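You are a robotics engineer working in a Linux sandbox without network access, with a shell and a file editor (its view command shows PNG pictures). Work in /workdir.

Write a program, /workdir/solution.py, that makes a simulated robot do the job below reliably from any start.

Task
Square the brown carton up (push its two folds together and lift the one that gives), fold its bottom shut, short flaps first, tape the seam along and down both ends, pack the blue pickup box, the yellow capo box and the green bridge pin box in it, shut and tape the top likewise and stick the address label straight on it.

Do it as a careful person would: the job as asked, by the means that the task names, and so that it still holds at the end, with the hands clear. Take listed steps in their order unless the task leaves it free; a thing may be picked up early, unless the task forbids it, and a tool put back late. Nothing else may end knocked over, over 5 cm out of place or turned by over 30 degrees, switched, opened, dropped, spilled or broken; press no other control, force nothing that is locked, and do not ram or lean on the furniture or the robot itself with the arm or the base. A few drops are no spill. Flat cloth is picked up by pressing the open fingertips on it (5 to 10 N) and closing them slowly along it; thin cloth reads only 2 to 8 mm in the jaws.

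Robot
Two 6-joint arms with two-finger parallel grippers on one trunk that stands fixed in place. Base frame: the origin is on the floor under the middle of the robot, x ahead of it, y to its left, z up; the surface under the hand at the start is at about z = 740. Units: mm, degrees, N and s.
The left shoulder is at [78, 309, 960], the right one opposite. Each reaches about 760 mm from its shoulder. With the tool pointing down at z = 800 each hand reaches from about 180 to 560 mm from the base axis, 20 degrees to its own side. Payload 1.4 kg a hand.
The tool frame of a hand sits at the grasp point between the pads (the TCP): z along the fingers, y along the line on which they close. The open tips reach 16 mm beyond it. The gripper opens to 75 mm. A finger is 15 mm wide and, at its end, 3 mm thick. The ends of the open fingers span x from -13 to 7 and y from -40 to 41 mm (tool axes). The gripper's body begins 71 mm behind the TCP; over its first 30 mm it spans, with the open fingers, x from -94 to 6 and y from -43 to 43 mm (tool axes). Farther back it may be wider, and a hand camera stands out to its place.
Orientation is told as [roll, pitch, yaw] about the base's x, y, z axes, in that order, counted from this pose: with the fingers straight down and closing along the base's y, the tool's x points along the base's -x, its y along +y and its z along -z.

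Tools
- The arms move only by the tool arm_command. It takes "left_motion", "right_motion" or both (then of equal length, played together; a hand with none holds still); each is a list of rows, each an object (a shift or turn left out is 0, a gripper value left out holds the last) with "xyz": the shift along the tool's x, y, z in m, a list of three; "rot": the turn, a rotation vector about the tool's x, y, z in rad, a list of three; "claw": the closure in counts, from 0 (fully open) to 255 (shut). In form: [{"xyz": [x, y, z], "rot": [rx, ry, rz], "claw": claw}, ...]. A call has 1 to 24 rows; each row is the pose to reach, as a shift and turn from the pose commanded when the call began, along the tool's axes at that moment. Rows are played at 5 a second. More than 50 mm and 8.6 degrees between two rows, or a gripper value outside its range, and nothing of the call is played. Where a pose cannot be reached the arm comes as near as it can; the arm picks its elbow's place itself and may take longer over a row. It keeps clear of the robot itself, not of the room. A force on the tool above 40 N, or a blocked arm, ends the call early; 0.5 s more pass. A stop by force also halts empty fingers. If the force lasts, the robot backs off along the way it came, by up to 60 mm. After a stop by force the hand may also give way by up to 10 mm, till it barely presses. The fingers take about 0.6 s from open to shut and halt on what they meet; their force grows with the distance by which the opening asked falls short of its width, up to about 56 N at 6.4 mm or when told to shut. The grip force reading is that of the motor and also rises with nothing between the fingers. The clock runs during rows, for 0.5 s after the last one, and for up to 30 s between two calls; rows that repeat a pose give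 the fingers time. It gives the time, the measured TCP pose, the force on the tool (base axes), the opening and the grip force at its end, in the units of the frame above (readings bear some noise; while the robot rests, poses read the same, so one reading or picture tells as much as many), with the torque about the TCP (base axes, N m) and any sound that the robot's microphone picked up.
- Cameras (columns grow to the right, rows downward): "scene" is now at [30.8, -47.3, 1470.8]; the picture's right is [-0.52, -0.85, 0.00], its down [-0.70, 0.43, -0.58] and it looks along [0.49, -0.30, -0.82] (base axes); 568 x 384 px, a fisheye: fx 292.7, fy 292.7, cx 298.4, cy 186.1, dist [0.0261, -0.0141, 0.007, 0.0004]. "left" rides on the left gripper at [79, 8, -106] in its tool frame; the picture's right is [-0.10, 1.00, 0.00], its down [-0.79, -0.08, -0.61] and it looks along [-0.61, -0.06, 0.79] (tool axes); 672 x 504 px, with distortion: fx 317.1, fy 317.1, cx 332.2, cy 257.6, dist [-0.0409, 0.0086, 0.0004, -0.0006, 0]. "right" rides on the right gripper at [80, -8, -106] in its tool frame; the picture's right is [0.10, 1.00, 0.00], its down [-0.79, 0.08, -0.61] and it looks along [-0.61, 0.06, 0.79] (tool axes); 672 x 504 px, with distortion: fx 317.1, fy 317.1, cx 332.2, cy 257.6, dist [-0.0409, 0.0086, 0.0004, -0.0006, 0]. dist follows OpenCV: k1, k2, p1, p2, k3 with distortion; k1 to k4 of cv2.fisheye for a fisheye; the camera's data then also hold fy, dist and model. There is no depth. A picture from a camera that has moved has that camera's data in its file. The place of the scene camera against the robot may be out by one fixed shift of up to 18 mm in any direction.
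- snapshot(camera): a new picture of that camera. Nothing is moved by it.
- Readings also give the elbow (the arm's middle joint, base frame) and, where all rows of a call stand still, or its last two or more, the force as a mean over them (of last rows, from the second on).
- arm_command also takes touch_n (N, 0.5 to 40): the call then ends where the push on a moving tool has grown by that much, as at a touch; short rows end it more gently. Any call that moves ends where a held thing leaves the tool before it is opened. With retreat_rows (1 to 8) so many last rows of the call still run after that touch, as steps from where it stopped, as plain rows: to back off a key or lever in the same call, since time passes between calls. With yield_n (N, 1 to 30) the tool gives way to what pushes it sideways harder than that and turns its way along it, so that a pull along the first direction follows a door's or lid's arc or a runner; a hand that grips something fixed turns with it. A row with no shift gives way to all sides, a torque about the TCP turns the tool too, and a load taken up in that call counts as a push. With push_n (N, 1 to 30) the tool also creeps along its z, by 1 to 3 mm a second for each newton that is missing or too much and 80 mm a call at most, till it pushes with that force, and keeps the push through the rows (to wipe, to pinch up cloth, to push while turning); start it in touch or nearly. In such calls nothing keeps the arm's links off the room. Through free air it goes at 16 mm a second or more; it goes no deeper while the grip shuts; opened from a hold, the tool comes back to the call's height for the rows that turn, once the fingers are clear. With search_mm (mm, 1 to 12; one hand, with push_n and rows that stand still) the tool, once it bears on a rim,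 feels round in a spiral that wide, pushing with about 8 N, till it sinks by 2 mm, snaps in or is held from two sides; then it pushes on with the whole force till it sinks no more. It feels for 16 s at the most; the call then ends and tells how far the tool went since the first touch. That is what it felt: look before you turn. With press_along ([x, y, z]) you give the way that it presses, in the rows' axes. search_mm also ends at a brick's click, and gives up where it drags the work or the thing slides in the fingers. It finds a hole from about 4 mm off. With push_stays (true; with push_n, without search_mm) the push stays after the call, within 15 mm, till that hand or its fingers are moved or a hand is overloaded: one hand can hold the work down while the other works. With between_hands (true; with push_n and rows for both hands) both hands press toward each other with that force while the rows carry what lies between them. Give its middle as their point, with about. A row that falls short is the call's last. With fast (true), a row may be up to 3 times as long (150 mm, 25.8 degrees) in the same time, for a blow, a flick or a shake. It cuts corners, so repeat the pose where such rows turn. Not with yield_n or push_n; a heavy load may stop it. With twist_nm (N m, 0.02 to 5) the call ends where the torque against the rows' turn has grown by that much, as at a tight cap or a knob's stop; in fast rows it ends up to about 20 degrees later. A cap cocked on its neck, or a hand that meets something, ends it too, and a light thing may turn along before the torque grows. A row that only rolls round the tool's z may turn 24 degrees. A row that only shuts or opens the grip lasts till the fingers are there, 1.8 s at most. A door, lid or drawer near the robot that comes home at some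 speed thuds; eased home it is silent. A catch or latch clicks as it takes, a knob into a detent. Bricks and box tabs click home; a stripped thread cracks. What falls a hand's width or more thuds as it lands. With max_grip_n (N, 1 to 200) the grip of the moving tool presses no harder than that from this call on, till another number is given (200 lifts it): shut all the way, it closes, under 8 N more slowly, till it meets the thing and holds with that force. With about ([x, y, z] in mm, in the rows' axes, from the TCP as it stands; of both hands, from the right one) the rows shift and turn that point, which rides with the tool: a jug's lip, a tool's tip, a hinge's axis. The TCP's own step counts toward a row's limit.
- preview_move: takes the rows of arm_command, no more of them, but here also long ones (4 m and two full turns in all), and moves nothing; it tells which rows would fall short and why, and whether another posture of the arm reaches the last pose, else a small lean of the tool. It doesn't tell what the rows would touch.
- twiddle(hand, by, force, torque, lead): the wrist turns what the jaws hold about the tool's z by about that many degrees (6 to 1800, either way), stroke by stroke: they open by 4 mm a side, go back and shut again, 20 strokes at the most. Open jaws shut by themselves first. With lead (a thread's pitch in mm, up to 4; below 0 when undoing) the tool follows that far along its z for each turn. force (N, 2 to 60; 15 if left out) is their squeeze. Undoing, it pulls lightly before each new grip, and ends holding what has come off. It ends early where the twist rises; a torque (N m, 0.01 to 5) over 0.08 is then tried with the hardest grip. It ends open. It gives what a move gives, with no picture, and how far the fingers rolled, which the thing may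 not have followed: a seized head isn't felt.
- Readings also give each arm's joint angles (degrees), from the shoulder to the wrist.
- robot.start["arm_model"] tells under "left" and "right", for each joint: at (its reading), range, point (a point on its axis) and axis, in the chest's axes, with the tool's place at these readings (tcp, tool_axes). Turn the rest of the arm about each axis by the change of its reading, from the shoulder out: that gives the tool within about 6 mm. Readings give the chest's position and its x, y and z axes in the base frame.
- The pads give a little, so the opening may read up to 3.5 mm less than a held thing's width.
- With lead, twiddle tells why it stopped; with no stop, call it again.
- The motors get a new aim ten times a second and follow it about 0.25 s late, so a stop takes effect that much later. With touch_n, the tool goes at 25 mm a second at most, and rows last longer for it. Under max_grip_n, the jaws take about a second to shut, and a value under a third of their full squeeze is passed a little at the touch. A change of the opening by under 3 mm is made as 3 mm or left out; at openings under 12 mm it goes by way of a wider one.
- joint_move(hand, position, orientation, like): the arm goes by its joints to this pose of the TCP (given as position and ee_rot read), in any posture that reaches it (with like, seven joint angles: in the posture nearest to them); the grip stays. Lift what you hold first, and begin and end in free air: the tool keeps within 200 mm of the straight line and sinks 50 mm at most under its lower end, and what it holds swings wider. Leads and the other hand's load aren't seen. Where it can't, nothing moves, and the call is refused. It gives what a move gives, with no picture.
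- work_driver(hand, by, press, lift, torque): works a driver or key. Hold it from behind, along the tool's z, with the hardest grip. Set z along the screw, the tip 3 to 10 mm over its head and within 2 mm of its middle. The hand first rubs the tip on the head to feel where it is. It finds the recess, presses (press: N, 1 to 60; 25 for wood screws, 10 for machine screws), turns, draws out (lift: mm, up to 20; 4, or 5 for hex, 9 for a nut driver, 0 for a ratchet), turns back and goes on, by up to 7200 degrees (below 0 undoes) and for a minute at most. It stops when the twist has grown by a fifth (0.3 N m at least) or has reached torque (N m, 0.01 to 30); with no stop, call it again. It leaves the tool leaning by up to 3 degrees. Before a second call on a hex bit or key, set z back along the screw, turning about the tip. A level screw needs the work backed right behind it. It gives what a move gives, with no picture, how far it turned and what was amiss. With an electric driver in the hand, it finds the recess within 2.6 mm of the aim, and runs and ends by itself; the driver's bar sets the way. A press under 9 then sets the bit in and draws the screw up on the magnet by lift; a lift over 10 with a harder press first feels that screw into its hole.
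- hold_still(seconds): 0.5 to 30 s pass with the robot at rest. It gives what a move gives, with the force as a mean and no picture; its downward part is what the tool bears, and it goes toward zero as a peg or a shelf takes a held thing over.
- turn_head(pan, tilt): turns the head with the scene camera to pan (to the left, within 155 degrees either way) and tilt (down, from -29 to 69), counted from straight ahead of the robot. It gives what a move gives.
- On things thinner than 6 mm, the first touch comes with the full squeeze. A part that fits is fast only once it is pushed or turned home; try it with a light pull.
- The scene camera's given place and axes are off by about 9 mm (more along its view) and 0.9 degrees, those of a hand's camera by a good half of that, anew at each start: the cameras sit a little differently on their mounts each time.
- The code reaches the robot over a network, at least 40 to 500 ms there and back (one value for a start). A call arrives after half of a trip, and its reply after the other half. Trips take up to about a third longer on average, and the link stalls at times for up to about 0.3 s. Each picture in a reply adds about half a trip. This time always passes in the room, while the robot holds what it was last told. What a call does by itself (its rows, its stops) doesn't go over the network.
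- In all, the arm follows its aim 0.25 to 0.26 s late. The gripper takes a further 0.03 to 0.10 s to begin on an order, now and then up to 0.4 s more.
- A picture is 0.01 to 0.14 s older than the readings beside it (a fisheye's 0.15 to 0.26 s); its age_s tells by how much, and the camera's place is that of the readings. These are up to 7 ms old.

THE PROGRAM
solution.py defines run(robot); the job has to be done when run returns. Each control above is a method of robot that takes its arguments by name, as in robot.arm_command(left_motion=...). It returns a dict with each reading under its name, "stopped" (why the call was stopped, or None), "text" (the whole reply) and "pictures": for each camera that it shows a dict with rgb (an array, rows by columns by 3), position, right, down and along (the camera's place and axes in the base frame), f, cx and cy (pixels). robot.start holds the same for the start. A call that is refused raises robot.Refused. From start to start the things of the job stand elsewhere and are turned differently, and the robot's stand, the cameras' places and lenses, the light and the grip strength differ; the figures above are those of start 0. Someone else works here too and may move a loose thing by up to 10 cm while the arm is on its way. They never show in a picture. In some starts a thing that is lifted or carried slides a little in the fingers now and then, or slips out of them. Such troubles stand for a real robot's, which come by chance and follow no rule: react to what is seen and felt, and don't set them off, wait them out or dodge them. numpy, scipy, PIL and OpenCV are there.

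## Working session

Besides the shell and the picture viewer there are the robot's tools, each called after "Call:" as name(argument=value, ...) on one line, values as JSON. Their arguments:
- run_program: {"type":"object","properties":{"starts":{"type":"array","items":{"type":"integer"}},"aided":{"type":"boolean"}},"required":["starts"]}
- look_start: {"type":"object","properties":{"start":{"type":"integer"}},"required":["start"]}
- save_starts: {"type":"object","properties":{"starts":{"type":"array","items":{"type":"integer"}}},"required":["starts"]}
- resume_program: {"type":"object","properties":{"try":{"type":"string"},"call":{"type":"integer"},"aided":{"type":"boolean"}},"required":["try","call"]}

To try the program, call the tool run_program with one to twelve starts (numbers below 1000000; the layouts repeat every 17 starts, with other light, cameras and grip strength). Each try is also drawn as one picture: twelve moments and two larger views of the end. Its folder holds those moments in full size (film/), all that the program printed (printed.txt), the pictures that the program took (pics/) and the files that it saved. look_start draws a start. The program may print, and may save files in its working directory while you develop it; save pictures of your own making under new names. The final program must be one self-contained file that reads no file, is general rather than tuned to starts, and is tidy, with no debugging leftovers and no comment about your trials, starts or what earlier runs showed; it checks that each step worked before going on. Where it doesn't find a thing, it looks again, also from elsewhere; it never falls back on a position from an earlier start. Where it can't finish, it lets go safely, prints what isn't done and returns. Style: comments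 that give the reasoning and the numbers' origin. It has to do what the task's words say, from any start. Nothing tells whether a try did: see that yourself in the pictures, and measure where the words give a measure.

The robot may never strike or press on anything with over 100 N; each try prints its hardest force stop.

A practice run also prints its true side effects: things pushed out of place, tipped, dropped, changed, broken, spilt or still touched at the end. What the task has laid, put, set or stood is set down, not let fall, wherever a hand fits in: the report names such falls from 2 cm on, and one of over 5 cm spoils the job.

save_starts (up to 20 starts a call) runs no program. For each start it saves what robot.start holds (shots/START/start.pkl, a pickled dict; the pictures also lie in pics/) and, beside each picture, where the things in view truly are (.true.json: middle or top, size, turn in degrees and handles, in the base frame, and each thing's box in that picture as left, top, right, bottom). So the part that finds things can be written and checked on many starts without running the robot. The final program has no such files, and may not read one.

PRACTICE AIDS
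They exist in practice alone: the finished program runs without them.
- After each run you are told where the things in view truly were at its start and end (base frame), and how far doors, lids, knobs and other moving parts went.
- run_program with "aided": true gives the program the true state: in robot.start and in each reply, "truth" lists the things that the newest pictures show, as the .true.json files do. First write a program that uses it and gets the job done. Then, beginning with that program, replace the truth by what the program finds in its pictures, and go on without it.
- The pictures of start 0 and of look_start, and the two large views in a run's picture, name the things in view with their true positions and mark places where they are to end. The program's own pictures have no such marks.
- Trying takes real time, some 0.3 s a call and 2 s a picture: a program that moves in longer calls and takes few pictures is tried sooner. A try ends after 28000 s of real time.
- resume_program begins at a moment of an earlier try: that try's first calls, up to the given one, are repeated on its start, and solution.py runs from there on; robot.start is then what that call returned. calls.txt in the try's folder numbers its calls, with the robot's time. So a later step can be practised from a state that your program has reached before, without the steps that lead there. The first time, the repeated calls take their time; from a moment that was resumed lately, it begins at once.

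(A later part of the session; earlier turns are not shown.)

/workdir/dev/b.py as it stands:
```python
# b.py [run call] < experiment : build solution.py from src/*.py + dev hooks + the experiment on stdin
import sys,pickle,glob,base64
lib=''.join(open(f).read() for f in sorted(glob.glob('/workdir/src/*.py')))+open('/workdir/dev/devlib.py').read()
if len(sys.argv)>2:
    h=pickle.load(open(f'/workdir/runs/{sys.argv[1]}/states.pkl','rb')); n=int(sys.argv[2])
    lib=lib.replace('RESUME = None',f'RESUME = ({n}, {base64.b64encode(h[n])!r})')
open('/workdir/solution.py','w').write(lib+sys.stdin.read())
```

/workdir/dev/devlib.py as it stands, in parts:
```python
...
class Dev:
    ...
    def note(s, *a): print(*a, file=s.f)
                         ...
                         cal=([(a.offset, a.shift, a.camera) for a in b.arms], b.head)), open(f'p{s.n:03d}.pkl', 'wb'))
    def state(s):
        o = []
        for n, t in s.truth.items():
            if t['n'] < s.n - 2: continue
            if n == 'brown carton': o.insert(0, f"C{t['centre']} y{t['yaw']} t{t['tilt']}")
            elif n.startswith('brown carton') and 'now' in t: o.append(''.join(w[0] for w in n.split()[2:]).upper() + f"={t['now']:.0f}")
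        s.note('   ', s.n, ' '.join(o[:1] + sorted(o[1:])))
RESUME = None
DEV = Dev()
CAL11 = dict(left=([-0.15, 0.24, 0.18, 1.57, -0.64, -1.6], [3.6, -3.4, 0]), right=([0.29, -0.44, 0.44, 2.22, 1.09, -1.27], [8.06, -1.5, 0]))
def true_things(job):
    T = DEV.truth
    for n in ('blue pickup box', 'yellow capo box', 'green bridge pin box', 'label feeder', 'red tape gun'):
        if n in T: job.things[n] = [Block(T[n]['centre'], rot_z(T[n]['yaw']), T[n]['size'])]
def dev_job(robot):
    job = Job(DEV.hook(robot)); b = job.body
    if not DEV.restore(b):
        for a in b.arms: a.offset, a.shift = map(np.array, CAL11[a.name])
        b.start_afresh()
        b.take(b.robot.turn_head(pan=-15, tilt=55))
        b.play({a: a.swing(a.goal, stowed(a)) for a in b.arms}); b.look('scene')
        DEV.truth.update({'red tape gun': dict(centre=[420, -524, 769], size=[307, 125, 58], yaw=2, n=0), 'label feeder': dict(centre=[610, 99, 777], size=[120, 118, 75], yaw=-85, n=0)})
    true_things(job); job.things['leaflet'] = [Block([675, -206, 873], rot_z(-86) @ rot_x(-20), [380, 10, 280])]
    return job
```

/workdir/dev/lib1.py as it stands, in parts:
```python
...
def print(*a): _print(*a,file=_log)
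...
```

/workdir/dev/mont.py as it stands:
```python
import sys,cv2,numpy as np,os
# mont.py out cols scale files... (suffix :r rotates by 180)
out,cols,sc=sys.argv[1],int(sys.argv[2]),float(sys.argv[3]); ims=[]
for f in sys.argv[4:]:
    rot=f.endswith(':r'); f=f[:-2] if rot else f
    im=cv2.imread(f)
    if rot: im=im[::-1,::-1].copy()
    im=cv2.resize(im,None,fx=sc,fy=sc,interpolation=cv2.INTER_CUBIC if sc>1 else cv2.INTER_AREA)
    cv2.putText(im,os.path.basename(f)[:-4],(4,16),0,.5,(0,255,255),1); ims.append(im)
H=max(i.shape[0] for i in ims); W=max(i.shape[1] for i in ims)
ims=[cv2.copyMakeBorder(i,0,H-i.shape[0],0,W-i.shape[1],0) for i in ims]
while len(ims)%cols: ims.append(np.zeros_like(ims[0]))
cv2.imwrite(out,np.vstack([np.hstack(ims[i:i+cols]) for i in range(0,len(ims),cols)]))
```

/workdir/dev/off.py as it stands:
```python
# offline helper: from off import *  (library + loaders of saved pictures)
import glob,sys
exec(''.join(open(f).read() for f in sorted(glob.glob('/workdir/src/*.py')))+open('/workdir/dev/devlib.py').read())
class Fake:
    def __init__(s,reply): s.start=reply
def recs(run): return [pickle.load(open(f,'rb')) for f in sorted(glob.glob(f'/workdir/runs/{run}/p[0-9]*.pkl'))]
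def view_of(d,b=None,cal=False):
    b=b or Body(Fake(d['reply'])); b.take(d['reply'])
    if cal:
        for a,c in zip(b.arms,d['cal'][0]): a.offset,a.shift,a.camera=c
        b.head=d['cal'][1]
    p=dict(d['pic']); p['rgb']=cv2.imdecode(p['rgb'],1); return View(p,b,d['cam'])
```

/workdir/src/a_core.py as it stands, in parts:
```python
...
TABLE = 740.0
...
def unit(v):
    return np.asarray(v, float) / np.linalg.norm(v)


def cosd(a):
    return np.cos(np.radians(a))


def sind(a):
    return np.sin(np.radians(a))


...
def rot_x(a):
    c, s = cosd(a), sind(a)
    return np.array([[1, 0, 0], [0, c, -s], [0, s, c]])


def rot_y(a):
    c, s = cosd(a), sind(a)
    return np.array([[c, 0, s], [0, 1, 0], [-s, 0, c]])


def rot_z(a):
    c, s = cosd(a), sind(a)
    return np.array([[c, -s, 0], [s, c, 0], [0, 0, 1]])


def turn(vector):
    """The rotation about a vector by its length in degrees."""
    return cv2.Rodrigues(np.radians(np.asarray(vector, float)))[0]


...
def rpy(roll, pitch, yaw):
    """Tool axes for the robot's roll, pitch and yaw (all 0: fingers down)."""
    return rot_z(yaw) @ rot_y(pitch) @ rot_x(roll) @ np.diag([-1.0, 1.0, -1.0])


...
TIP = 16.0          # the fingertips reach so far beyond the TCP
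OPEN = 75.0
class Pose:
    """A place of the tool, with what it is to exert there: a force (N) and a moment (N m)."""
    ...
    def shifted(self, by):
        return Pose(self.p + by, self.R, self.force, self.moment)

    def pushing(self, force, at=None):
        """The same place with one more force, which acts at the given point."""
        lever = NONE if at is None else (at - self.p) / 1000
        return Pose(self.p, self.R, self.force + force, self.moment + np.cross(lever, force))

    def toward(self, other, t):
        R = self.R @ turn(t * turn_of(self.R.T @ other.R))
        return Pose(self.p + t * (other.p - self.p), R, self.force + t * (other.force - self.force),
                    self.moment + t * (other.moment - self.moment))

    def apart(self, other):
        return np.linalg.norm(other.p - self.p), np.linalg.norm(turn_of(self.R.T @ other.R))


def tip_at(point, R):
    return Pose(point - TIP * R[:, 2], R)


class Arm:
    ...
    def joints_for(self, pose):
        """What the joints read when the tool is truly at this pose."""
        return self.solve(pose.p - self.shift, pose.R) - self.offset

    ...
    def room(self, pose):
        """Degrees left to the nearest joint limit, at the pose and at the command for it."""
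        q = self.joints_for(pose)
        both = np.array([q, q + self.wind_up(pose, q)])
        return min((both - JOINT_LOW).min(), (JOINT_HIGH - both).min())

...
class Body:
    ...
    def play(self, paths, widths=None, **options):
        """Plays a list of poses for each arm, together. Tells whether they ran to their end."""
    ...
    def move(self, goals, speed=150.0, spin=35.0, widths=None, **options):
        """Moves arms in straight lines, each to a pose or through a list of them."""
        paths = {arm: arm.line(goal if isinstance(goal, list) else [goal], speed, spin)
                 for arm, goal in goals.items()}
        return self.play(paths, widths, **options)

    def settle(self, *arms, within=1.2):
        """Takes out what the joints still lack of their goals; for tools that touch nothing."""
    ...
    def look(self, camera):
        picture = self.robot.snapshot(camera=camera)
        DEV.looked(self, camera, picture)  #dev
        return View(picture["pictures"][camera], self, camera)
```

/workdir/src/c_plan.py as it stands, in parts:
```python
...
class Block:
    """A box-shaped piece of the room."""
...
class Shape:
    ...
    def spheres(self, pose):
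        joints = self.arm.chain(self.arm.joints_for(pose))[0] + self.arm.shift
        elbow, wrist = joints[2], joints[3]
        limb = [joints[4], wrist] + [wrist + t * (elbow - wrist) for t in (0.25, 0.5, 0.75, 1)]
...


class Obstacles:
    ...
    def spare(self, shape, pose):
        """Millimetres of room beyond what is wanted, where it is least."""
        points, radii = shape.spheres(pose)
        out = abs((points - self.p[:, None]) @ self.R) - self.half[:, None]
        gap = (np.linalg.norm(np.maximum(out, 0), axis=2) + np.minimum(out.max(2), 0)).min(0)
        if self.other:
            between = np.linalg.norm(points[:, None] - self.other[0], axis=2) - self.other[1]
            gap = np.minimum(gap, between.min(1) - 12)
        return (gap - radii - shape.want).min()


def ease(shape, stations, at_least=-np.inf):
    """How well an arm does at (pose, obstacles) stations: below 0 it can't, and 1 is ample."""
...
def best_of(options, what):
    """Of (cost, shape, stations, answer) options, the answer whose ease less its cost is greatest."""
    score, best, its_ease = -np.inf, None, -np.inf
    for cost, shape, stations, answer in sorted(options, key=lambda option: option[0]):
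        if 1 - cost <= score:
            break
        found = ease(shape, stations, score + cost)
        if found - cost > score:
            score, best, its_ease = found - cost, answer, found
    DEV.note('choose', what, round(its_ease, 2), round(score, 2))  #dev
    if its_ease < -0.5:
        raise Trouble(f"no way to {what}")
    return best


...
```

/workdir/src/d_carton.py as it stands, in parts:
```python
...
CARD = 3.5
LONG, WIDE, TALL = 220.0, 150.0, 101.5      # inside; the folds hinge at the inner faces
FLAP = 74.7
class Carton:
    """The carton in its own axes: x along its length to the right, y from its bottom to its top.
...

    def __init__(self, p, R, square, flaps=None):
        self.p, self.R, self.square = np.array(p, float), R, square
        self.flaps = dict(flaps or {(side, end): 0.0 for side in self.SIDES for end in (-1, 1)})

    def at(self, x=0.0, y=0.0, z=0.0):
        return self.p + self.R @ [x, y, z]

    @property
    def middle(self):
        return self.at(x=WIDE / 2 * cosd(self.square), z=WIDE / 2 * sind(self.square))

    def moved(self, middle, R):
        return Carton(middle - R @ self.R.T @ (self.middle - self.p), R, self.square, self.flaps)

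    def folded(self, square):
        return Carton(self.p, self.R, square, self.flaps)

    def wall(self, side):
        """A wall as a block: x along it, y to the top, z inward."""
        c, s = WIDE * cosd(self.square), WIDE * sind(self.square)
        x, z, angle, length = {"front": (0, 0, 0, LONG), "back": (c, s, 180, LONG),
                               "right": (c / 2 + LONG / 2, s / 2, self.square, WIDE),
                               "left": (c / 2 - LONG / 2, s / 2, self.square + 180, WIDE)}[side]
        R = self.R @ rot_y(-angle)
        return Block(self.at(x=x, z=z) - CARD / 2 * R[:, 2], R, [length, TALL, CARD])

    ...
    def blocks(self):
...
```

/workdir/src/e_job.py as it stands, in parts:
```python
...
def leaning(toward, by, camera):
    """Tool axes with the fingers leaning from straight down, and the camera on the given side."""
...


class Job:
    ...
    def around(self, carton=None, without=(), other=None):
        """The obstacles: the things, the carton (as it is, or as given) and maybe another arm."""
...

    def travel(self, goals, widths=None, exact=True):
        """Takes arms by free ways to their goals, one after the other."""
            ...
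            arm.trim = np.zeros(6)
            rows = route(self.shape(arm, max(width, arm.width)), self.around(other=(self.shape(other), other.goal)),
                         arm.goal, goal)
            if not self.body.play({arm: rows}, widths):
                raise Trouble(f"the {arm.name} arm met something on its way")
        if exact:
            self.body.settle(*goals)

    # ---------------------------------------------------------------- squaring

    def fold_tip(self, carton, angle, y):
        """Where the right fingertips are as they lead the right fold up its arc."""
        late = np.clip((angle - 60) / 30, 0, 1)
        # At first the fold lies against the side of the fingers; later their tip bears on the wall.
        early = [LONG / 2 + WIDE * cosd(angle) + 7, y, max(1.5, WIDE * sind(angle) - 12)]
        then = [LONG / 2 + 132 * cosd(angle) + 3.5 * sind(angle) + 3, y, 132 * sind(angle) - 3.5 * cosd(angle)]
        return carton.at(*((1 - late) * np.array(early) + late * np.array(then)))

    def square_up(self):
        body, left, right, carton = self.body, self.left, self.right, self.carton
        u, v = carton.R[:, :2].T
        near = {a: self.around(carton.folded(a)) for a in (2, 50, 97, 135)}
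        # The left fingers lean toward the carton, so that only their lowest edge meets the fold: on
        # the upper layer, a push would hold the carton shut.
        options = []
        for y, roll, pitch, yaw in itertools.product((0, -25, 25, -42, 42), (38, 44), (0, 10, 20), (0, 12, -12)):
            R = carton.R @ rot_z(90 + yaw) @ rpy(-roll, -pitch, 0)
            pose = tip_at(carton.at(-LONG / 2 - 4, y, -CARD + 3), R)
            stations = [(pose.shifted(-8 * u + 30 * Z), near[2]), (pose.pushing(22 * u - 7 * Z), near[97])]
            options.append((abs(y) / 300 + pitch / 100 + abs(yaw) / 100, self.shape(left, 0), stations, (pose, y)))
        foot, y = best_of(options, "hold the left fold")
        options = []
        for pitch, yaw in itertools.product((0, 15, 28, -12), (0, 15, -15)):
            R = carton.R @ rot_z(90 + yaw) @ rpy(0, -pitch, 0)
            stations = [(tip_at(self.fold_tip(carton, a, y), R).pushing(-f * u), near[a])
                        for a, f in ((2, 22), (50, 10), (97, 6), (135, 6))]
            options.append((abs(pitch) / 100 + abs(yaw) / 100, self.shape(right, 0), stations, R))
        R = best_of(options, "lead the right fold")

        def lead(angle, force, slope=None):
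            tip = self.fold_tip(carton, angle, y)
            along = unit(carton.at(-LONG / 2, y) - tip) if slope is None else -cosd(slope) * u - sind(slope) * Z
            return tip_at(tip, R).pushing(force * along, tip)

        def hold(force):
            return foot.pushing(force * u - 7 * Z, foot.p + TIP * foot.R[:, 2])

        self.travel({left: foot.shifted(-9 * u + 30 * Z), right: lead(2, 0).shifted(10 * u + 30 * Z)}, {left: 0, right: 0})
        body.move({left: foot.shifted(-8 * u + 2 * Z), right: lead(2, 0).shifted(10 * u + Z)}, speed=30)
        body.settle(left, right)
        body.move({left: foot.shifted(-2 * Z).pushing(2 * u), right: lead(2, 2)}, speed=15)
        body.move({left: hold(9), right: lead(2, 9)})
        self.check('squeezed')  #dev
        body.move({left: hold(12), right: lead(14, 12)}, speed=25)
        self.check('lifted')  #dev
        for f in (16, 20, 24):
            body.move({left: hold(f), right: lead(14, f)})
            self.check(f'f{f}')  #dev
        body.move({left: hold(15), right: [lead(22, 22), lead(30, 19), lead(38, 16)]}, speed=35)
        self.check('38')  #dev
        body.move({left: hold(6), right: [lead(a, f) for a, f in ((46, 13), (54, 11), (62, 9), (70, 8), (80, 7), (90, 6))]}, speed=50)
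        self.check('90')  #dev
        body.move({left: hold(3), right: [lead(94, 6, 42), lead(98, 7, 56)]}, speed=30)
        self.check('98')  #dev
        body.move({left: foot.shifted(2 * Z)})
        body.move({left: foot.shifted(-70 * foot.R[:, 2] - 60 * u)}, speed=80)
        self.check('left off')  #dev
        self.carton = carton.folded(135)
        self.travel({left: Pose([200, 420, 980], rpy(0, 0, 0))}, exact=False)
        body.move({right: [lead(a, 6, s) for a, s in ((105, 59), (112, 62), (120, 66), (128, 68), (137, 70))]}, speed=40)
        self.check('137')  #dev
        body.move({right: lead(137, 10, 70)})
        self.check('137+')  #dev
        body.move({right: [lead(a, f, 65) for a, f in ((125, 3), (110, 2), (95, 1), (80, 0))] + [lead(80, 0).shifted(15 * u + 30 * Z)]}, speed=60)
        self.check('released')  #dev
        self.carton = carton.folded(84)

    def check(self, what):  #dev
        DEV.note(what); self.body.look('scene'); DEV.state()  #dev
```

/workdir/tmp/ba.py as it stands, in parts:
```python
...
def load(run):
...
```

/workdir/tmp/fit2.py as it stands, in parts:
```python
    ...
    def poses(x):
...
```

```bash
cd /workdir; python - <<'E'
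import json,glob,pickle
for s in range(17):
    T={}
    for f in glob.glob(f'shots/{s}/pics/*.true.json'):
        d=json.load(open(f))
        for t in (d if isinstance(d,list) else d.get('things',d)): T[t['name']]=t
    for f in glob.glob(f'runs/030_start{s}/truth.pkl'): T.update(pickle.load(open(f,'rb')))
    o=[]
    for n in ('brown carton','blue pickup box','yellow capo box','green bridge pin box','address label','red tape gun'):
        t=T.get(n); o.append('%s(%4d,%4d,%4d)'%(n[0:2],*t['centre'][:2],t['yaw']) if t else '%s      -         '%n[:2])
    print('%2d'%s,*o)
E
```

```text
 0 br( 316,-141, -73) bl( 301,  97,  33) ye( 437, 114, 108) gr( 465,   1,-165) ad( 571,  99, -75) re( 489,-566,  -5)
 1 br( 370,-212, -93) bl( 223,  50, -92) ye( 308,  50, -89) gr( 411,  80,  -6) ad( 528,  50, -90) re( 357,-556,   2)
 2 br( 414, -90, -88) bl( 367, 196, -94) ye( 480,  97, -87) gr( 575,  79, -49) ad( 700, 174,-105) re( 508,-407,  -3)
 3 br( 345,-100, -76) bl( 238, 213, -95) ye( 369, 104, -88) gr( 474, 131, 139) ad( 580, 146, -96) re( 342,-463,   5)
 4 br( 376, -22, -88) bl( 379, 268, -40) ye( 353, 153,-171) gr( 542, 133,-126) ad( 647, 233,-104) re      -         
 5 br( 351, -13, -79) bl( 277, 197, -77) ye( 381, 208,-127) gr( 529, 238, 121) ad( 626, 160, -79) re( 492,-485,  -1)
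 6 br( 501,-102, -91) bl( 381, 182, 156) ye( 551, 184, -86) gr( 416,  75,-168) ad( 628, 100, -90) re      -         
 7 br( 533,-175, -90) bl( 392, 131, -91) ye( 533, 129, 176) gr( 631,  43,  80) ad( 728,  50, -90) re      -         
 8 br( 323,-242, -78) bl( 277,  -5, -31) ye( 439,  60,  36) gr( 404, -56,  -5) ad( 569,  25, -92) re      -         
 9 br( 299,-197, -92) bl( 211, -10, 137) ye( 297, 115, -56) gr( 393,  60, -94) ad( 541,  80, -86) re      -         
10 br( 533,-158,-113) bl( 406,  75, -62) ye( 536,  53, 124) gr( 639,  43,  71) ad( 728,  29, -95) re( 535,-572,  16)
11 br( 386,-157, -86) bl( 261,  81, 111) ye( 411,  72, 136) gr( 453, 190, 128) ad( 584,  97, -85) re( 420,-524,   2)
12 br( 431, -73, -81) bl( 359, 181, -84) ye( 439, 126, -92) gr( 531, 121, 115) ad( 653, 152, -55) re      -         
13 br( 409,-154, -91) bl( 358, 119,  36) ye( 583,  -3, -87) gr( 501,  22,-139) ad( 693, 100, -56) re      -         
14 br      -          bl( 295,   3, -89) ye( 406,  24,  98) gr( 549,   9,   3) ad( 658,  91,-104) re      -         
15 br( 468,-122, -87) bl( 350,  36,-111) ye( 468,  64, 122) gr( 558,  87,-106) ad( 715,  47, -61) re      -         
16 br( 455, -85, -79) bl( 288, 241, 101) ye( 369, 109, 133) gr( 414, 230, -61) ad( 660, 143, -98) re      -         
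```

```bash
cd /workdir; python - <<'E'
s=open('src/e_job.py').read()
i=s.index("    # ---------------------------------------------------------------- squaring")
s=s[:i]+'''    # ---------------------------------------------------------------- squaring

    def square_up(self, shift=85.0):
        body, left, right, flat = self.body, self.left, self.right, self.carton
        u = flat.R[:, 0]

        def at(angle):
            """The carton on its way up; it is pushed to the right to make room for the left hand."""
            return Carton(flat.p + u * shift * np.clip((angle - 46) / 44, 0, 1), flat.R, angle)

        def hold(angle, force, y, roll, R):
            # The left fingers lean toward the carton, so that only their lowest edge meets the fold:
            # on the upper layer, a push would hold the carton shut.
            late = np.clip((angle - 38) / 52, 0, 1)
            tip = at(angle).at(-LONG / 2 - 4 - 4 * late, y, 3 - CARD + 10 * late)
            return tip_at(tip, R @ rpy(-roll - late * (57 - roll), 0, 0)).pushing(force * u - 7 * (late == 0) * Z, tip)

        def lead(angle, force, y, R):
            # The fold lies against the side of the right fingers, 18 mm up, where they are 10 mm from
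            # their middle; from 110 degrees on, their tip bears on the wall.
            depth = min(18, WIDE * sind(angle) - 1.5)
            out = CARD + 3 + depth * max(0.385, -cosd(angle) / sind(angle))
            tip = at(angle).at(LONG / 2 + WIDE * cosd(angle) + out, y, WIDE * sind(angle) - depth)
            along = unit(at(angle).at(-LONG / 2, y) - tip) - np.clip((angle - 100) / 50, 0, 1) * Z
            return tip_at(tip, R).pushing(force * unit(along), tip)

        near = {a: self.around(at(a)) for a in (2, 46, 90, 135)}
        options = []
        for y, roll, pitch, yaw in itertools.product((0, -25, 25, -42, 42), (38, 32), (0, 10, 20), (0, 12, -12)):
            way = (y, roll, flat.R @ rot_z(90 + yaw) @ rot_y(-pitch))
            stations = [(hold(2, 0, *way).shifted(-8 * u + 30 * Z), near[2]), (hold(2, 22, *way), near[46]),
                        (hold(90, 6, *way), near[90])]
            options.append((abs(y) / 300 + pitch / 100 + abs(yaw) / 100 + (38 - roll) / 60,
                            self.shape(left, 0), stations, way))
        by_left = best_of(options, "hold the left fold")
        options = []
        for pitch, yaw in itertools.product((0, 15, 28, -12), (0, 15, -15)):
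            way = (by_left[0], flat.R @ rot_z(90 + yaw) @ rpy(0, -pitch, 0))
            stations = [(lead(a, f, *way), near[a]) for a, f in ((2, 22), (46, 10), (90, 5), (135, 8))]
            options.append((abs(pitch) / 100 + abs(yaw) / 100, self.shape(right, 0), stations, way))
        by_right = best_of(options, "lead the right fold")

        def push(*steps, speed=40):
            body.play({left: [hold(a, f * (0.7 if a > 20 else 1), *by_left) for a, f in steps],
                       right: [lead(a, f, *by_right) for a, f in steps]})

        def ramp(a, b, n):
            return np.linspace(a, b, n + 1)[1:]

        foot, fold = hold(2, 0, *by_left).pushing(7 * Z), lead(2, 0, *by_right)
        foot = Pose(foot.p, foot.R)
        self.travel({left: foot.shifted(-9 * u + 30 * Z), right: fold.shifted(10 * u + 30 * Z)}, {left: 0, right: 0}, False)
        body.move({left: foot.shifted(-8 * u + 3 * Z), right: fold.shifted(10 * u + 2 * Z)}, speed=30)
        body.settle(left, right, within=2)
        body.move({left: foot.shifted(-2 * Z).pushing(2 * u), right: lead(2, 2, *by_right)}, speed=15)
        push(*ramp((2, 2), (2, 9), 4), *ramp((2, 9), (14, 12), 6), *ramp((14, 12), (14, 24), 10))
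        self.check('f24')  #dev
        push(*ramp((14, 24), (38, 14), 9), *ramp((38, 14), (54, 6), 6), *ramp((54, 6), (90, 3), 14))
        self.check('90')  #dev
        push(*ramp((90, 3), (120, 4), 10))
        self.check('120')  #dev
        push(*ramp((120, 4), (137, 6), 7))
        self.check('137')  #dev
        push(*ramp((137, 6), (137, 10), 4))
        self.check('137+')  #dev
        push(*ramp((137, 10), (132, 3), 4), *ramp((132, 3), (90, 0), 10))
        body.move({left: left.goal.shifted(-25 * u + 15 * Z), right: right.goal.shifted(40 * u + 10 * Z)}, speed=60)
        self.check('released')  #dev
        self.carton = at(90).folded(84)

    # ---------------------------------------------------------------- turning

    def carry(self, goal):
        """Takes the carton between the hands and sets it down at the goal, turning it on the way.

        The two open left fingertips on the one end wall steer it; the shut right ones are a pivot.
        """
        body, left, right, first = self.body, self.left, self.right, self.carton
        ends, way = (Pose(first.middle, first.R), Pose(goal.middle, goal.R)), [first]
        for t in np.linspace(0, 1, 2 + int(max(np.array(ends[0].apart(ends[1])) / [20, 5]))):
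            pose = ends[0].toward(ends[1], t)
            carton = first.moved(pose.p, pose.R)
            way.append(carton.moved(pose.p + (TABLE + 22 - carton.lowest) * Z, pose.R))
        way.append(goal.moved(goal.middle - 2 * Z, goal.R))
        near = [(carton, self.around(carton)) for carton in way[:2] + way[2:-2][2::4] + way[-2:]]

        def steer(carton, force, gap, line, tilt):
            wall = carton.wall("left")
            R = wall.R @ rot_z(line) @ rot_y(tilt)
            touch = wall.at(z=-CARD / 2 - gap)
            return Pose(touch - R @ [-7.5 * np.sign(tilt), 0, TIP], R).pushing(force * (carton.R[:, 0] + Z / 14), touch)

        def pivot(carton, force, gap, lean, aside, roll):
            wall, u = carton.wall("right"), carton.R[:, 0]
            R = leaning(-rot_z(aside) @ u, lean, -np.cross(u, Z)) @ rot_z(roll)
            touch = wall.at(z=-CARD / 2 - 3 - gap)
            return tip_at(touch, R).pushing(force * (Z / 14 - u), touch)

        def stations(grasp, how):
            return [(grasp(carton, 8, 2, *how), around) for carton, around in near] + \\
                   [(grasp(carton, 0, 22, *how), around) for carton, around in (near[0], near[-1])]

        shape = self.shape(left, OPEN)
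        by_left = best_of([(abs(how[1]) / 300, shape, stations(steer, how), how)
                           for how in itertools.product(range(0, 360, 15), (-44, -36, -25, 20, 28, 35))], "turn the carton")
        shape = self.shape(right, 0)
        by_right = best_of([(abs(how[0] - 60) / 100 + abs(how[1]) / 200, shape, stations(pivot, how), how)
                            for how in itertools.product((40, 50, 60), (0, -20, 20, -40), (0, 90, -90))], "bear the carton")
        DEV.note(by_left, by_right)  #dev

        def both(cartons, force, gap=0):
            return {left: [steer(c, force, gap, *by_left) for c in cartons],
                    right: [pivot(c, force, gap, *by_right) for c in cartons]}

        self.travel({arm: poses[0] for arm, poses in both([first], 0, 22).items()}, {left: OPEN, right: 0})
        body.move(both([first], 0), speed=40)
        body.move(both([first], 8))
        self.check('gripped')  #dev
        body.move(both(way[1:2], 8), speed=50)
        self.check('lifted')  #dev
        body.play(both(way[1:-1], 8))
        self.check('turned')  #dev
        body.move(both(way[-1:], 8), speed=30)
        self.check('down')  #dev
        body.move(both(way[-1:], 0))
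        body.move(both(way[-1:], 0, 22), speed=40)
        self.check('let go')  #dev
        self.carton = goal

    def check(self, what):  #dev
        DEV.note(what); self.body.look('scene'); DEV.state()  #dev
'''
s=s.replace("R @ rpy(-roll - late * (57 - roll), 0, 0)","R @ rpy(-roll - late * (57 - roll), 0, 0)")
open('src/e_job.py','w').write(s)
s=open('src/d_carton.py').read()
s+='''
    @property
    def lowest(self):
        return min(block.p[2] - abs(block.R[2]) @ block.half for block in self.blocks())

    def set_down(self, middle, R):
        """The carton standing on the table with these axes, its middle over the given point."""
        carton = self.moved(middle, R)
        return carton.moved(middle + (TABLE - carton.lowest) * Z, R)
'''
open('src/d_carton.py','w').write(s)
E
cat >> dev/off.py <<'E'
class Dry:
    """a robot that goes exactly where it is told"""
    class Refused(Exception): pass
    def __init__(s,reply):
        s.start=s.r=dict(reply,stopped=None,text='',pictures={}); s.rows=0
        s.pose={h:Pose(reply[h+'_position'],rpy(*reply[h+'_ee_rot'])) for h in('left','right')}
    def arm_command(s,**k):
        s.r=dict(s.r)
        for h in s.pose:
            if h+'_motion' in k:
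                m=k[h+'_motion'][-1]; P=s.pose[h]; P=s.pose[h]=Pose(P.p+P.R@m['xyz']*1000,P.R@turn(np.degrees(m['rot']))); n=len(k[h+'_motion'])
                s.r[h+'_position']=P.p; s.r[h+'_ee_rot']=Rotation.from_matrix(P.R@np.diag([-1.,1,-1])).as_euler('xyz',degrees=True)
                if 'claw' in m: s.r[h+'_grip_width']=75*(1-m['claw']/255)
        s.rows+=n; return s.r
def dry_job(run='030_start11'):
    DEV.truth=pickle.load(open(f'/workdir/runs/{run}/truth.pkl','rb')); DEV.quiet=True; DEV.save=lambda b:None
    job=Job(Dry(recs(run)[0]['reply'])); true_things(job); c=DEV.truth['brown carton']
    job.carton=Carton([*c['centre'][:2],743.5],rot_z(c['yaw']),2); job.check=lambda w:None; job.body.settle=lambda *a,**k:None
    job.things['leaflet']=[Block(job.carton.at(0,290,130),job.carton.R@rot_x(-20),[380,10,280])]
    return job
def why(obs,shape,pose):
    points, radii = shape.spheres(pose)
    out = abs((points - obs.p[:, None]) @ obs.R) - obs.half[:, None]
    gap = (np.linalg.norm(np.maximum(out, 0), axis=2) + np.minimum(out.max(2), 0))-radii-shape.want
    b,k=np.unravel_index(gap.argmin(),gap.shape)
    return f"room {shape.arm.room(pose):.0f} gap {gap.min():.1f} block {b} {obs.p[b]} ball {shape.balls[k] if k<len(shape.balls) else k-len(shape.balls)}"
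E
cat > tmp/dbg1.py <<'E'
from off import *
for s in (11,0,1,2,5,10):
  print('---',s); t=time.time()
  try:
    job=dry_job(f'030_start{s}'); job.square_up(); c=job.carton
    job.carry(c.set_down(c.middle,c.R@rot_x(-90)))
    print(job.carton.middle,time.time()-t)
  except Trouble as e: print(e)
E
dev/py tmp/dbg1.py
```

```text
--- 11
choose hold the left fold 1.0 0.92
choose lead the right fold 0.93 0.93
route left 0.0 26
route right 0.0 19
choose turn the carton 1.0 0.93
choose bear the carton -0.87 -0.97
no way to bear the carton
--- 0
choose hold the left fold 1.0 0.9
choose lead the right fold 0.93 0.93
route left 0.0 26
route right 0.0 21
choose turn the carton 1.0 0.91
choose bear the carton -0.39 -0.59
(15, 28) (50, -20, 0)
route left 0.0 14
route right 0.0 31
the right arm cannot reach
--- 1
choose hold the left fold 1.0 1.0
choose lead the right fold -0.92 -1.35
no way to lead the right fold
--- 2
choose hold the left fold 1.0 0.76
choose lead the right fold -3.32 -3.75
no way to lead the right fold
--- 5
choose hold the left fold 1.0 0.82
choose lead the right fold 0.93 0.93
route left 0.0 18
route right 0.0 19
choose turn the carton 1.0 0.91
choose bear the carton 1.0 0.9
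(45, 28) (60, -20, -90)
route left 0.0 20
route right 0.0 17
[ 368.7 -104.1  865.5] 1.17503023147583
--- 10
choose hold the left fold -0.61 -1.02
no way to hold the left fold
```

```bash
cd /workdir; python - <<'E'
s=open('src/c_plan.py').read()
s=s.replace("score, best, its_ease = found - cost, answer, found\n","score, best, its_ease = found - cost, answer, found\n            DEV.best = shape, stations, answer  #dev\n")
s=s.replace("DEV.note('choose', what, round(its_ease, 2), round(score, 2))  #dev","DEV.chose(what, its_ease, score)  #dev")
open('src/c_plan.py','w').write(s)
s=open('dev/devlib.py').read()
s=s.replace("    def state(s):","""    def chose(s, what, e, score):
        shape, st, ans = s.best; txt = ''
        if e < 0.5:
            k = int(np.argmin([ease(shape, [x]) for x in st])); txt = f'station {k}/{len(st)} ' + why(st[k][1], shape, st[k][0])
        s.note('choose', what, round(e, 2), round(score, 2), [x for x in ans if np.ndim(x) == 0] if isinstance(ans, tuple) else '', txt)
    def state(s):""")
s=s.replace("RESUME = None\n","""def why(obs,shape,pose):
    points, radii = shape.spheres(pose)
    out = abs((points - obs.p[:, None]) @ obs.R) - obs.half[:, None]
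    gap = (np.linalg.norm(np.maximum(out, 0), axis=2) + np.minimum(out.max(2), 0))-radii-shape.want
    b,k=np.unravel_index(gap.argmin(),gap.shape)
    return f"room {shape.arm.room(pose):.0f} q {shape.arm.joints_for(pose).round()} gap {gap.min():.1f} block {b} {obs.p[b]} ball {shape.balls[k] if k<len(shape.balls) else k-len(shape.balls)}"
RESUME = None
""")
open('dev/devlib.py','w').write(s)
s=open('dev/off.py').read(); s=s[:s.index('def why')]; open('dev/off.py','w').write(s)
E
dev/py tmp/dbg1.py | grep -v route
```

```text
--- 11
choose hold the left fold 1.0 0.92 [-25, 38] 
choose lead the right fold 0.93 0.93 [-25] 
choose turn the carton 1.0 0.93 [45, 20] 
choose bear the carton -0.87 -0.97 [60, -20, 0] station 0/10 room -10 q [-40.  44. 107.  63.  38. 128.] gap 4.3 block 10 [ 400.3 -361.1  817.9] ball [-8. -3. 16.  0.]
no way to bear the carton
--- 0
choose hold the left fold 1.0 0.9 [0, 38] 
choose lead the right fold 0.93 0.93 [0] 
choose turn the carton 1.0 0.91 [15, 28] 
choose bear the carton -0.39 -0.59 [50, -20, 0] station 0/10 room -5 q [-35.  39. 109.  64.  49. 123.] gap 4.1 block 15 [ 294.9 -361.4  817.9] ball [-82. -33. -82.  14.]
(15, 28) (50, -20, 0)
the right arm cannot reach
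--- 1
choose hold the left fold 1.0 1.0 [0, 38] 
choose lead the right fold -0.92 -1.35 [0] station 0/4 room 35 q [-33.  24. 136.  -7.  83. -14.] gap -9.1 block 7 [ 357. -556.  769.] ball [-20.3 -19.5 -26.9   0. ]
no way to lead the right fold
--- 2
choose hold the left fold 1.0 0.76 [-42, 38] 
choose lead the right fold -3.32 -3.75 [-42] station 0/4 room 32 q [-10.  21. 141. -10.  91.   3.] gap -23.5 block 6 [ 508. -407.  769.] ball [-18.8  -7.5   4.3   0. ]
no way to lead the right fold
--- 5
choose hold the left fold 1.0 0.82 [25, 32] 
choose lead the right fold 0.93 0.93 [25] 
choose turn the carton 1.0 0.91 [45, 28] 
choose bear the carton 1.0 0.9 [60, -20, -90] 
(45, 28) (60, -20, -90)
[ 368.7 -104.1  865.5] 1.189546823501587
--- 10
choose hold the left fold -0.61 -1.02 [-25, 38] station 2/3 room 36 q [28. 81. 41. 18. 42. 25.] gap -7.3 block 3 [406.  75. 758.] ball [  84.    0. -116.   24.]
no way to hold the left fold
```

```bash
cd /workdir; cat tmp/top.py | head -30; python dev/mont.py tmp/m.png 2 1 runs/030_start11/v025r.jpg runs/030_start1/v025r.jpg
```

```text
import pickle,json,glob,numpy as np,cv2
ims=[]
xs=np.arange(800,100,-3.3); ys=np.arange(450,-850,-3.3)
for s in range(17):
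    st=pickle.load(open(f'shots/{s}/start.pkl','rb')); c=st['pictures']['scene']
    X,Y=np.meshgrid(xs,ys,indexing='ij'); P=np.stack([X,Y,X*0+740],-1)-c['position']
    Q=P@np.array([c['right'],c['down'],c['along']]).T
    r=np.hypot(Q[...,0],Q[...,1]); t=np.arctan2(r,Q[...,2]); k=c['dist']; td=t*(1+k[0]*t**2+k[1]*t**4+k[2]*t**6+k[3]*t**8)
    im=cv2.remap(np.ascontiguousarray(c['rgb'][...,::-1]),(c['f']*td*Q[...,0]/r+c['cx']).astype('f4'),(c['fy']*td*Q[...,1]/r+c['cy']).astype('f4'),cv2.INTER_LINEAR)
    im=(255*(im/255.)**.7).astype('u1')
    px=lambda x,y:(int((450-y)/3.3),int((800-x)/3.3))
    for x in range(200,800,100): cv2.line(im,px(x,450),px(x,420),(0,255,255),1)
    for y in (300,0,-300): cv2.line(im,px(100,y),px(140,y),(0,255,255),1)
    T={}
    for f in glob.glob(f'shots/{s}/pics/*.true.json'):
        for t in json.load(open(f))['things']: T.setdefault(t['name'],t)
    print(s,*[f"{n.split()[-2][:4]}:{[int(v) for v in T[n]['centre'][:2]]}{T[n]['yaw']:.0f}" for n in T if n in('brown carton','red tape gun','address label') or n.endswith(' box') and 'goal' not in n or 'leaflet' in n or 'card' in n and 'yaw' in T[n]])
    cv2.putText(im,str(s),(4,18),0,.6,(0,255,255),2); ims.append(im)
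ims.append(ims[0]*0)
cv2.imwrite('tmp/a.png',np.vstack([np.hstack(ims[i:i+3]) for i in range(0,18,3)]))
```

View /workdir/tmp/m.png

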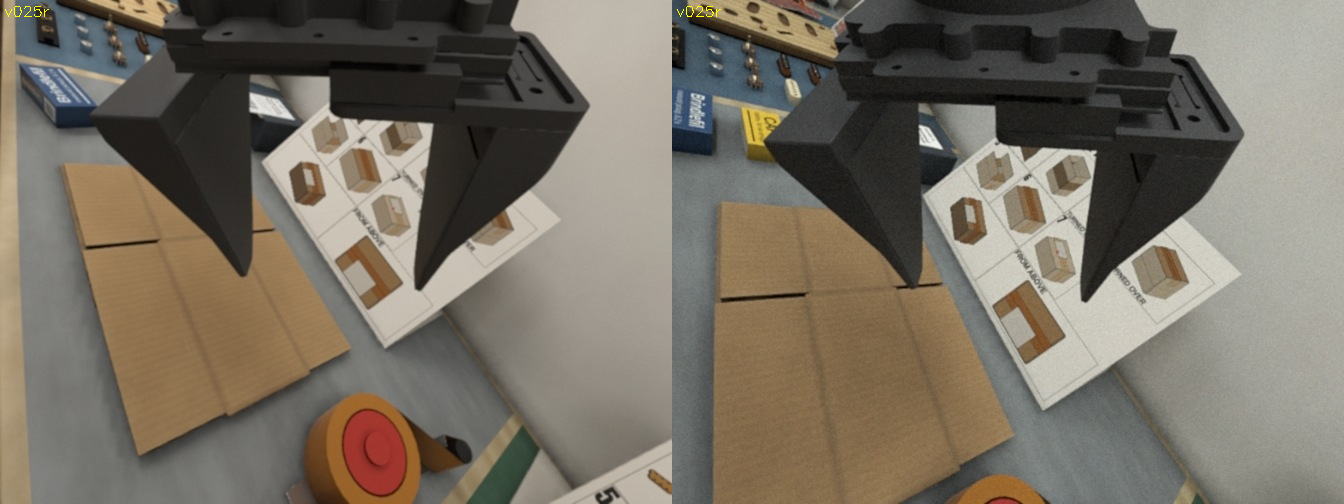

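```bash
cd /workdir; python - <<'E'
s=open('dev/devlib.py').read()
s=s.replace("def dev_job(robot):","""    if 'red tape gun' in T:
        g = job.things['red tape gun'][0]
        job.things['red tape gun'] = [Block(g.at(-90, -18), g.R, [126, 30, 40]), Block(g.at(30, 15), g.R, [88, 88, 58]), Block(g.at(100, -35), g.R @ rot_z(-25), [115, 40, 58])]
def dev_job(robot):""")
s=s.replace("    true_things(job); job.things['leaflet']","    true_things(job); job.things['leaflet']")
open('dev/devlib.py','w').write(s)
s=open('src/e_job.py').read()
s=s.replace("itertools.product((40, 50, 60), (0, -20, 20, -40), (0, 90, -90))","itertools.product((35, 48, 60), (0, -20, 20, -40), (0, 45, -45, 90, -90, -135))")
open('src/e_job.py','w').write(s)
E
dev/py tmp/dbg1.py | grep -v route
```

```text
--- 11
choose hold the left fold 1.0 0.92 [-25, 38] 
choose lead the right fold 0.93 0.93 [-25] 
choose turn the carton 1.0 0.93 [45, 20] 
choose bear the carton 1.0 0.8 [60, -40, -45] 
(45, 20) (60, -40, -45)
[ 392.5 -249.6  865.5] 2.309009552001953
--- 0
choose hold the left fold 1.0 0.9 [0, 38] 
choose lead the right fold 0.93 0.93 [0] 
choose turn the carton 1.0 0.91 [15, 28] 
choose bear the carton 1.0 0.8 [60, -40, -45] 
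(15, 28) (60, -40, -45)
[ 343.1 -229.8  865.5] 1.275038719177246
--- 1
choose hold the left fold 1.0 1.0 [0, 38] 
choose lead the right fold -0.34 -0.77 [0] station 0/4 room 35 q [-33.  24. 136.  -7.  83. -14.] gap -5.6 block 8 [ 386.5 -540.   769. ] ball [-20.3 -19.5 -26.9   0. ]
choose turn the carton 1.0 0.93 [30, 20] 
choose bear the carton 1.0 0.68 [48, -40, -45] 
(30, 20) (48, -40, -45)
[ 365.1 -304.7  865.5] 1.9141435623168945
--- 2
choose hold the left fold 1.0 0.76 [-42, 38] 
choose lead the right fold 0.93 0.93 [-42] 
choose turn the carton 1.0 0.93 [45, 20] 
choose bear the carton 0.96 0.74 [48, -20, -135] 
(45, 20) (48, -20, -135)
[ 417.2 -182.8  865.5] 1.2677137851715088
--- 5
choose hold the left fold 1.0 0.82 [25, 32] 
choose lead the right fold 0.93 0.93 [25] 
choose turn the carton 1.0 0.91 [45, 28] 
choose bear the carton 1.0 0.9 [60, -20, -90] 
(45, 28) (60, -20, -90)
[ 368.7 -104.1  865.5] 1.2680284976959229
--- 10
choose hold the left fold -0.61 -1.02 [-25, 38] station 2/3 room 36 q [28. 81. 41. 18. 42. 25.] gap -7.3 block 3 [406.  75. 758.] ball [  84.    0. -116.   24.]
no way to hold the left fold
```

```bash
cd /workdir; python - <<'E'
s=open('src/e_job.py').read()
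i=s.index("    def check(self, what):")
s=s[:i]+'''    # ---------------------------------------------------------------- folding

    def fold_pair(self, sides, far, leans):
        """Folds two opposite flaps at once, one with each hand, so that the pushes cancel."""
        body, carton = self.body, self.carton
        end, u = carton.upper_end, carton.R[:, 0]

        def on_flap(arm, angle, force, side, lean, aside, roll):
            flap = carton.flap(side, end, angle)
            R = leaning(-arm.side * rot_z(aside) @ u, lean, np.cross(Z, u)) @ rot_z(roll)
            tip = flap.at(y=end * (60 - FLAP / 2), z=-CARD / 2 - 4)
            return tip_at(tip, R).pushing(force * flap.R[:, 2], tip)

        def bent(angle):
            return carton.bent({(side, end): angle for side in sides})

        angles, chosen, free = (12, 50, 90, far), {}, list(sides)
        for arm, other in ((self.right, self.left), (self.left, self.right)):
            near = [self.around(bent(a), other=(self.shape(other, 0), on_flap(other, a, 0, *chosen[other]))
                                if chosen else None) for a in angles]
            hows = itertools.product([arm.name] if arm.name in free else free, leans, (0, 20, -20), range(-180, 180, 30))
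            shape = self.shape(arm, 0)
            chosen[arm] = best_of([(abs(how[1] - leans[0]) / 60 + abs(how[2]) / 100, shape,
                                    [(on_flap(arm, a, 2, *how), around) for a, around in zip(angles, near)], how)
                                   for how in hows], "fold the flaps")
            free.remove(chosen[arm][0])

        def both(*steps):
            return {arm: [on_flap(arm, a, f, *how) for a, f in steps] for arm, how in chosen.items()}

        self.travel({arm: poses[0] for arm, poses in both((-28, 0)).items()}, dict.fromkeys(chosen, 0))
        body.play(both(*[(a, np.clip(a / 25, 0, 2)) for a in np.arange(-24, 91, 6)]))
        self.check('at 90')  #dev
        body.play(both(*[(a, 2) for a in np.arange(90, far + 1, 5)]))
        self.check('far')  #dev
        body.play(both((far, 3), (far, 4), (far, 5), (far, 5)))
        self.check('far+')  #dev
        body.play(both(*[(a, np.clip((a - far + 30) / 15, 0, 2)) for a in np.arange(far, far - 80, -8)]))
        self.check('released')  #dev
        self.carton = bent(far - 52)

'''+s[i:]
open('src/e_job.py','w').write(s)
s=open('src/d_carton.py').read()
s=s.replace("    def wall(self","""    def bent(self, flaps):
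        return Carton(self.p, self.R, self.square, {**self.flaps, **flaps})

    @property
    def upper_end(self):
        return 1 if self.R[2, 1] > 0 else -1

    def wall(self""")
open('src/d_carton.py','w').write(s)
E
cat > tmp/dbg1.py <<'E'
from off import *
for s in (11,0,2):
  print('---',s); t=time.time()
  try:
    job=dry_job(f'030_start{s}'); job.square_up(); c=job.carton
    job.carry(c.set_down(c.middle,c.R@rot_x(-90)))
    job.fold_pair(("left","right"),135,(28,20,35)); job.fold_pair(("front","back"),90,(45,38,52))
    print(job.carton.middle,time.time()-t)
  except Trouble as e: print(e)
E
dev/py tmp/dbg1.py | grep -v "the left fold\|right fold\|the carton"
```

```text
--- 11
route left 0.0 26
route right 0.0 18
(45, 20) (60, -40, -45)
route left 0.0 21
route right 0.0 25
choose fold the flaps 0.68 0.48 ['right', 28, -20, 90] 
choose fold the flaps 0.04 -0.28 ['left', 35, 20, -150] station 3/4 room 50 q [51. 49. 61. 36. 82. 31.] gap -3.4 block 19 [ 469.2 -252.1  953.6] ball [-82.  33. -82.  14.]
route right 0.0 35
route left 0.0 10
choose fold the flaps 0.88 0.68 ['front', 45, -20, 120] 
choose fold the flaps -1.18 -1.3 ['back', 52, 0, 0] station 2/4 room 7 q [  55.   46.   71.   15.   66. -111.] gap 3.9 block 21 [ 383.6 -175.2  917.3] ball [-20.3 -19.5 -26.9   0. ]
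no way to fold the flaps
--- 0
route left 0.0 26
route right 0.0 20
(15, 28) (60, -40, -45)
route left 0.0 14
route right 0.0 24
choose fold the flaps 0.14 -0.19 ['right', 20, -20, 90] station 0/4 room 2 q [ -10.    8.   94.   81.   70. -116.] gap 2.2 block 17 [ 374.2 -329.1  949.2] ball [-8.  3. 16.  0.]
choose fold the flaps 0.04 -0.28 ['left', 35, 20, -150] station 3/4 room 61 q [59. 35. 86. 24. 93. 48.] gap -3.4 block 19 [ 418.4 -215.   953.6] ball [-82.  33. -82.  14.]
route right 0.0 36
the right arm cannot reach
--- 2
route left 0.0 21
route right 0.0 19
(45, 20) (48, -20, -135)
route left 0.0 19
route right 0.0 11
choose fold the flaps 0.71 0.51 ['right', 28, -20, 90] 
choose fold the flaps 0.04 -0.28 ['left', 35, 20, -150] station 3/4 room 54 q [44. 42. 74. 32. 76. 23.] gap -3.4 block 18 [ 493.8 -188.   953.6] ball [-82.  33. -82.  14.]
route right 0.0 22
route left 0.0 9
choose fold the flaps 0.89 0.78 ['front', 38, 0, 150] 
choose fold the flaps -1.22 -1.53 ['back', 52, 20, -180] station 2/4 room 56 q [44. 43. 75. 12. 71. 62.] gap 3.4 block 20 [ 410.9 -108.1  917.3] ball [  7.   19.5 -26.9   0. ]
no way to fold the flaps
```

```bash
cd /workdir; python - <<'E'
s=open('src/e_job.py').read()
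s=s.replace("def fold_pair(self, sides, far, leans):","def fold_pair(self, sides, far, leans, stagger):")
s=s.replace("z=-CARD / 2 - 4)\n","z=-CARD / 2 - 4) + arm.side * stagger * u\n")
s=s.replace("(12, 50, 90, far), {}","(-28, 15, 50, 90, far), {}").replace("self.around(bent(a), other","self.around(bent(max(a, 0)), other")
s=s.replace("(0, 20, -20), range(-180, 180, 30))","(0, 20, -20, 40, -40), range(-180, 180, 30))")
open('src/e_job.py','w').write(s)
s=open('src/c_plan.py').read()
s=s.replace("between.min(1) - 12","between.min(1) - 5")
open('src/c_plan.py','w').write(s)
E
cat > tmp/dbg1.py <<'E'
from off import *
for s in (11,0,2):
  print('---',s); t=time.time()
  try:
    job=dry_job(f'030_start{s}'); job.square_up(); c=job.carton
    job.carry(c.set_down(c.middle-60*c.R[:,0],c.R@rot_x(-90)))
    job.fold_pair(("left","right"),135,(30,22,36),0); job.fold_pair(("front","back"),90,(40,30,50),25)
    print(job.carton.middle,time.time()-t)
  except Trouble as e: print(e)
E
dev/py tmp/dbg1.py | grep -v "the left fold\|right fold\|route"
```

```text
--- 11
choose turn the carton 1.0 0.93 [45, 20] 
choose bear the carton 1.0 0.78 [48, -20, -45] 
(45, 20) (48, -20, -45)
choose fold the flaps 0.85 0.51 ['right', 22, -20, 90] 
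choose fold the flaps 0.25 -0.05 ['left', 36, 20, -150] station 4/5 room 60 q [47. 37. 84. 25. 79. 28.] gap -2.1 block 14 [380.7 -78.3 865.5] ball [  7.   26.4 -44.8   0. ]
choose fold the flaps 0.92 0.72 ['front', 40, -20, 120] 
choose fold the flaps 0.22 0.02 ['back', 40, 20, 150] station 0/5 room 19 q [38. 63. 22. 58. 73. 82.] gap -2.3 block 19 [ 465.  -192.3  953.6] ball [  7.   26.4 -44.8   0. ]
[ 388.3 -189.8  865.5] 3.395982027053833
--- 0
choose turn the carton 1.0 0.91 [15, 28] 
choose bear the carton 1.0 0.8 [60, -40, -45] 
(15, 28) (60, -40, -45)
choose fold the flaps 0.73 0.19 ['right', 22, -40, 120] 
choose fold the flaps 0.25 -0.05 ['left', 36, 20, -150] station 4/5 room 69 q [ 56.  22. 106.  16.  92.  46.] gap -2.1 block 14 [293.1 -65.5 865.5] ball [  7.   26.4 -44.8   0. ]
choose fold the flaps 0.92 0.72 ['front', 40, -20, 120] 
choose fold the flaps 0.75 0.75 ['back', 40, 0, -120] 
[ 325.6 -172.4  865.5] 3.445561647415161
--- 2
choose turn the carton 1.0 0.93 [60, 20] 
choose bear the carton 0.96 0.74 [48, -20, -135] 
(60, 20) (48, -20, -135)
choose fold the flaps 0.69 0.56 ['right', 22, 0, 90] 
choose fold the flaps 0.55 0.55 ['left', 30, 0, -90] 
choose fold the flaps 0.75 0.75 ['front', 40, 0, 60] 
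choose fold the flaps 0.22 0.02 ['back', 40, 20, 150] station 0/5 room 29 q [31. 58. 31. 57. 67. 74.] gap -2.3 block 18 [ 491.7 -128.   953.6] ball [  7.   26.4 -44.8   0. ]
[ 415.1 -122.8  865.5] 2.746131420135498
```

```bash
cd /workdir; python dev/b.py <<'E'
def run(robot):
    job=dev_job(robot); DEV.quiet=True
    job.carton=Carton([386,-157,743.5],rot_z(-86),2)
    job.square_up(); c=job.carton
    job.carry(c.set_down(c.middle-60*c.R[:,0],c.R@rot_x(-90)))
    job.fold_pair(("left","right"),135,(30,22,36),0); job.fold_pair(("front","back"),90,(40,30,50),25)
E
```

```text
(no output)
```

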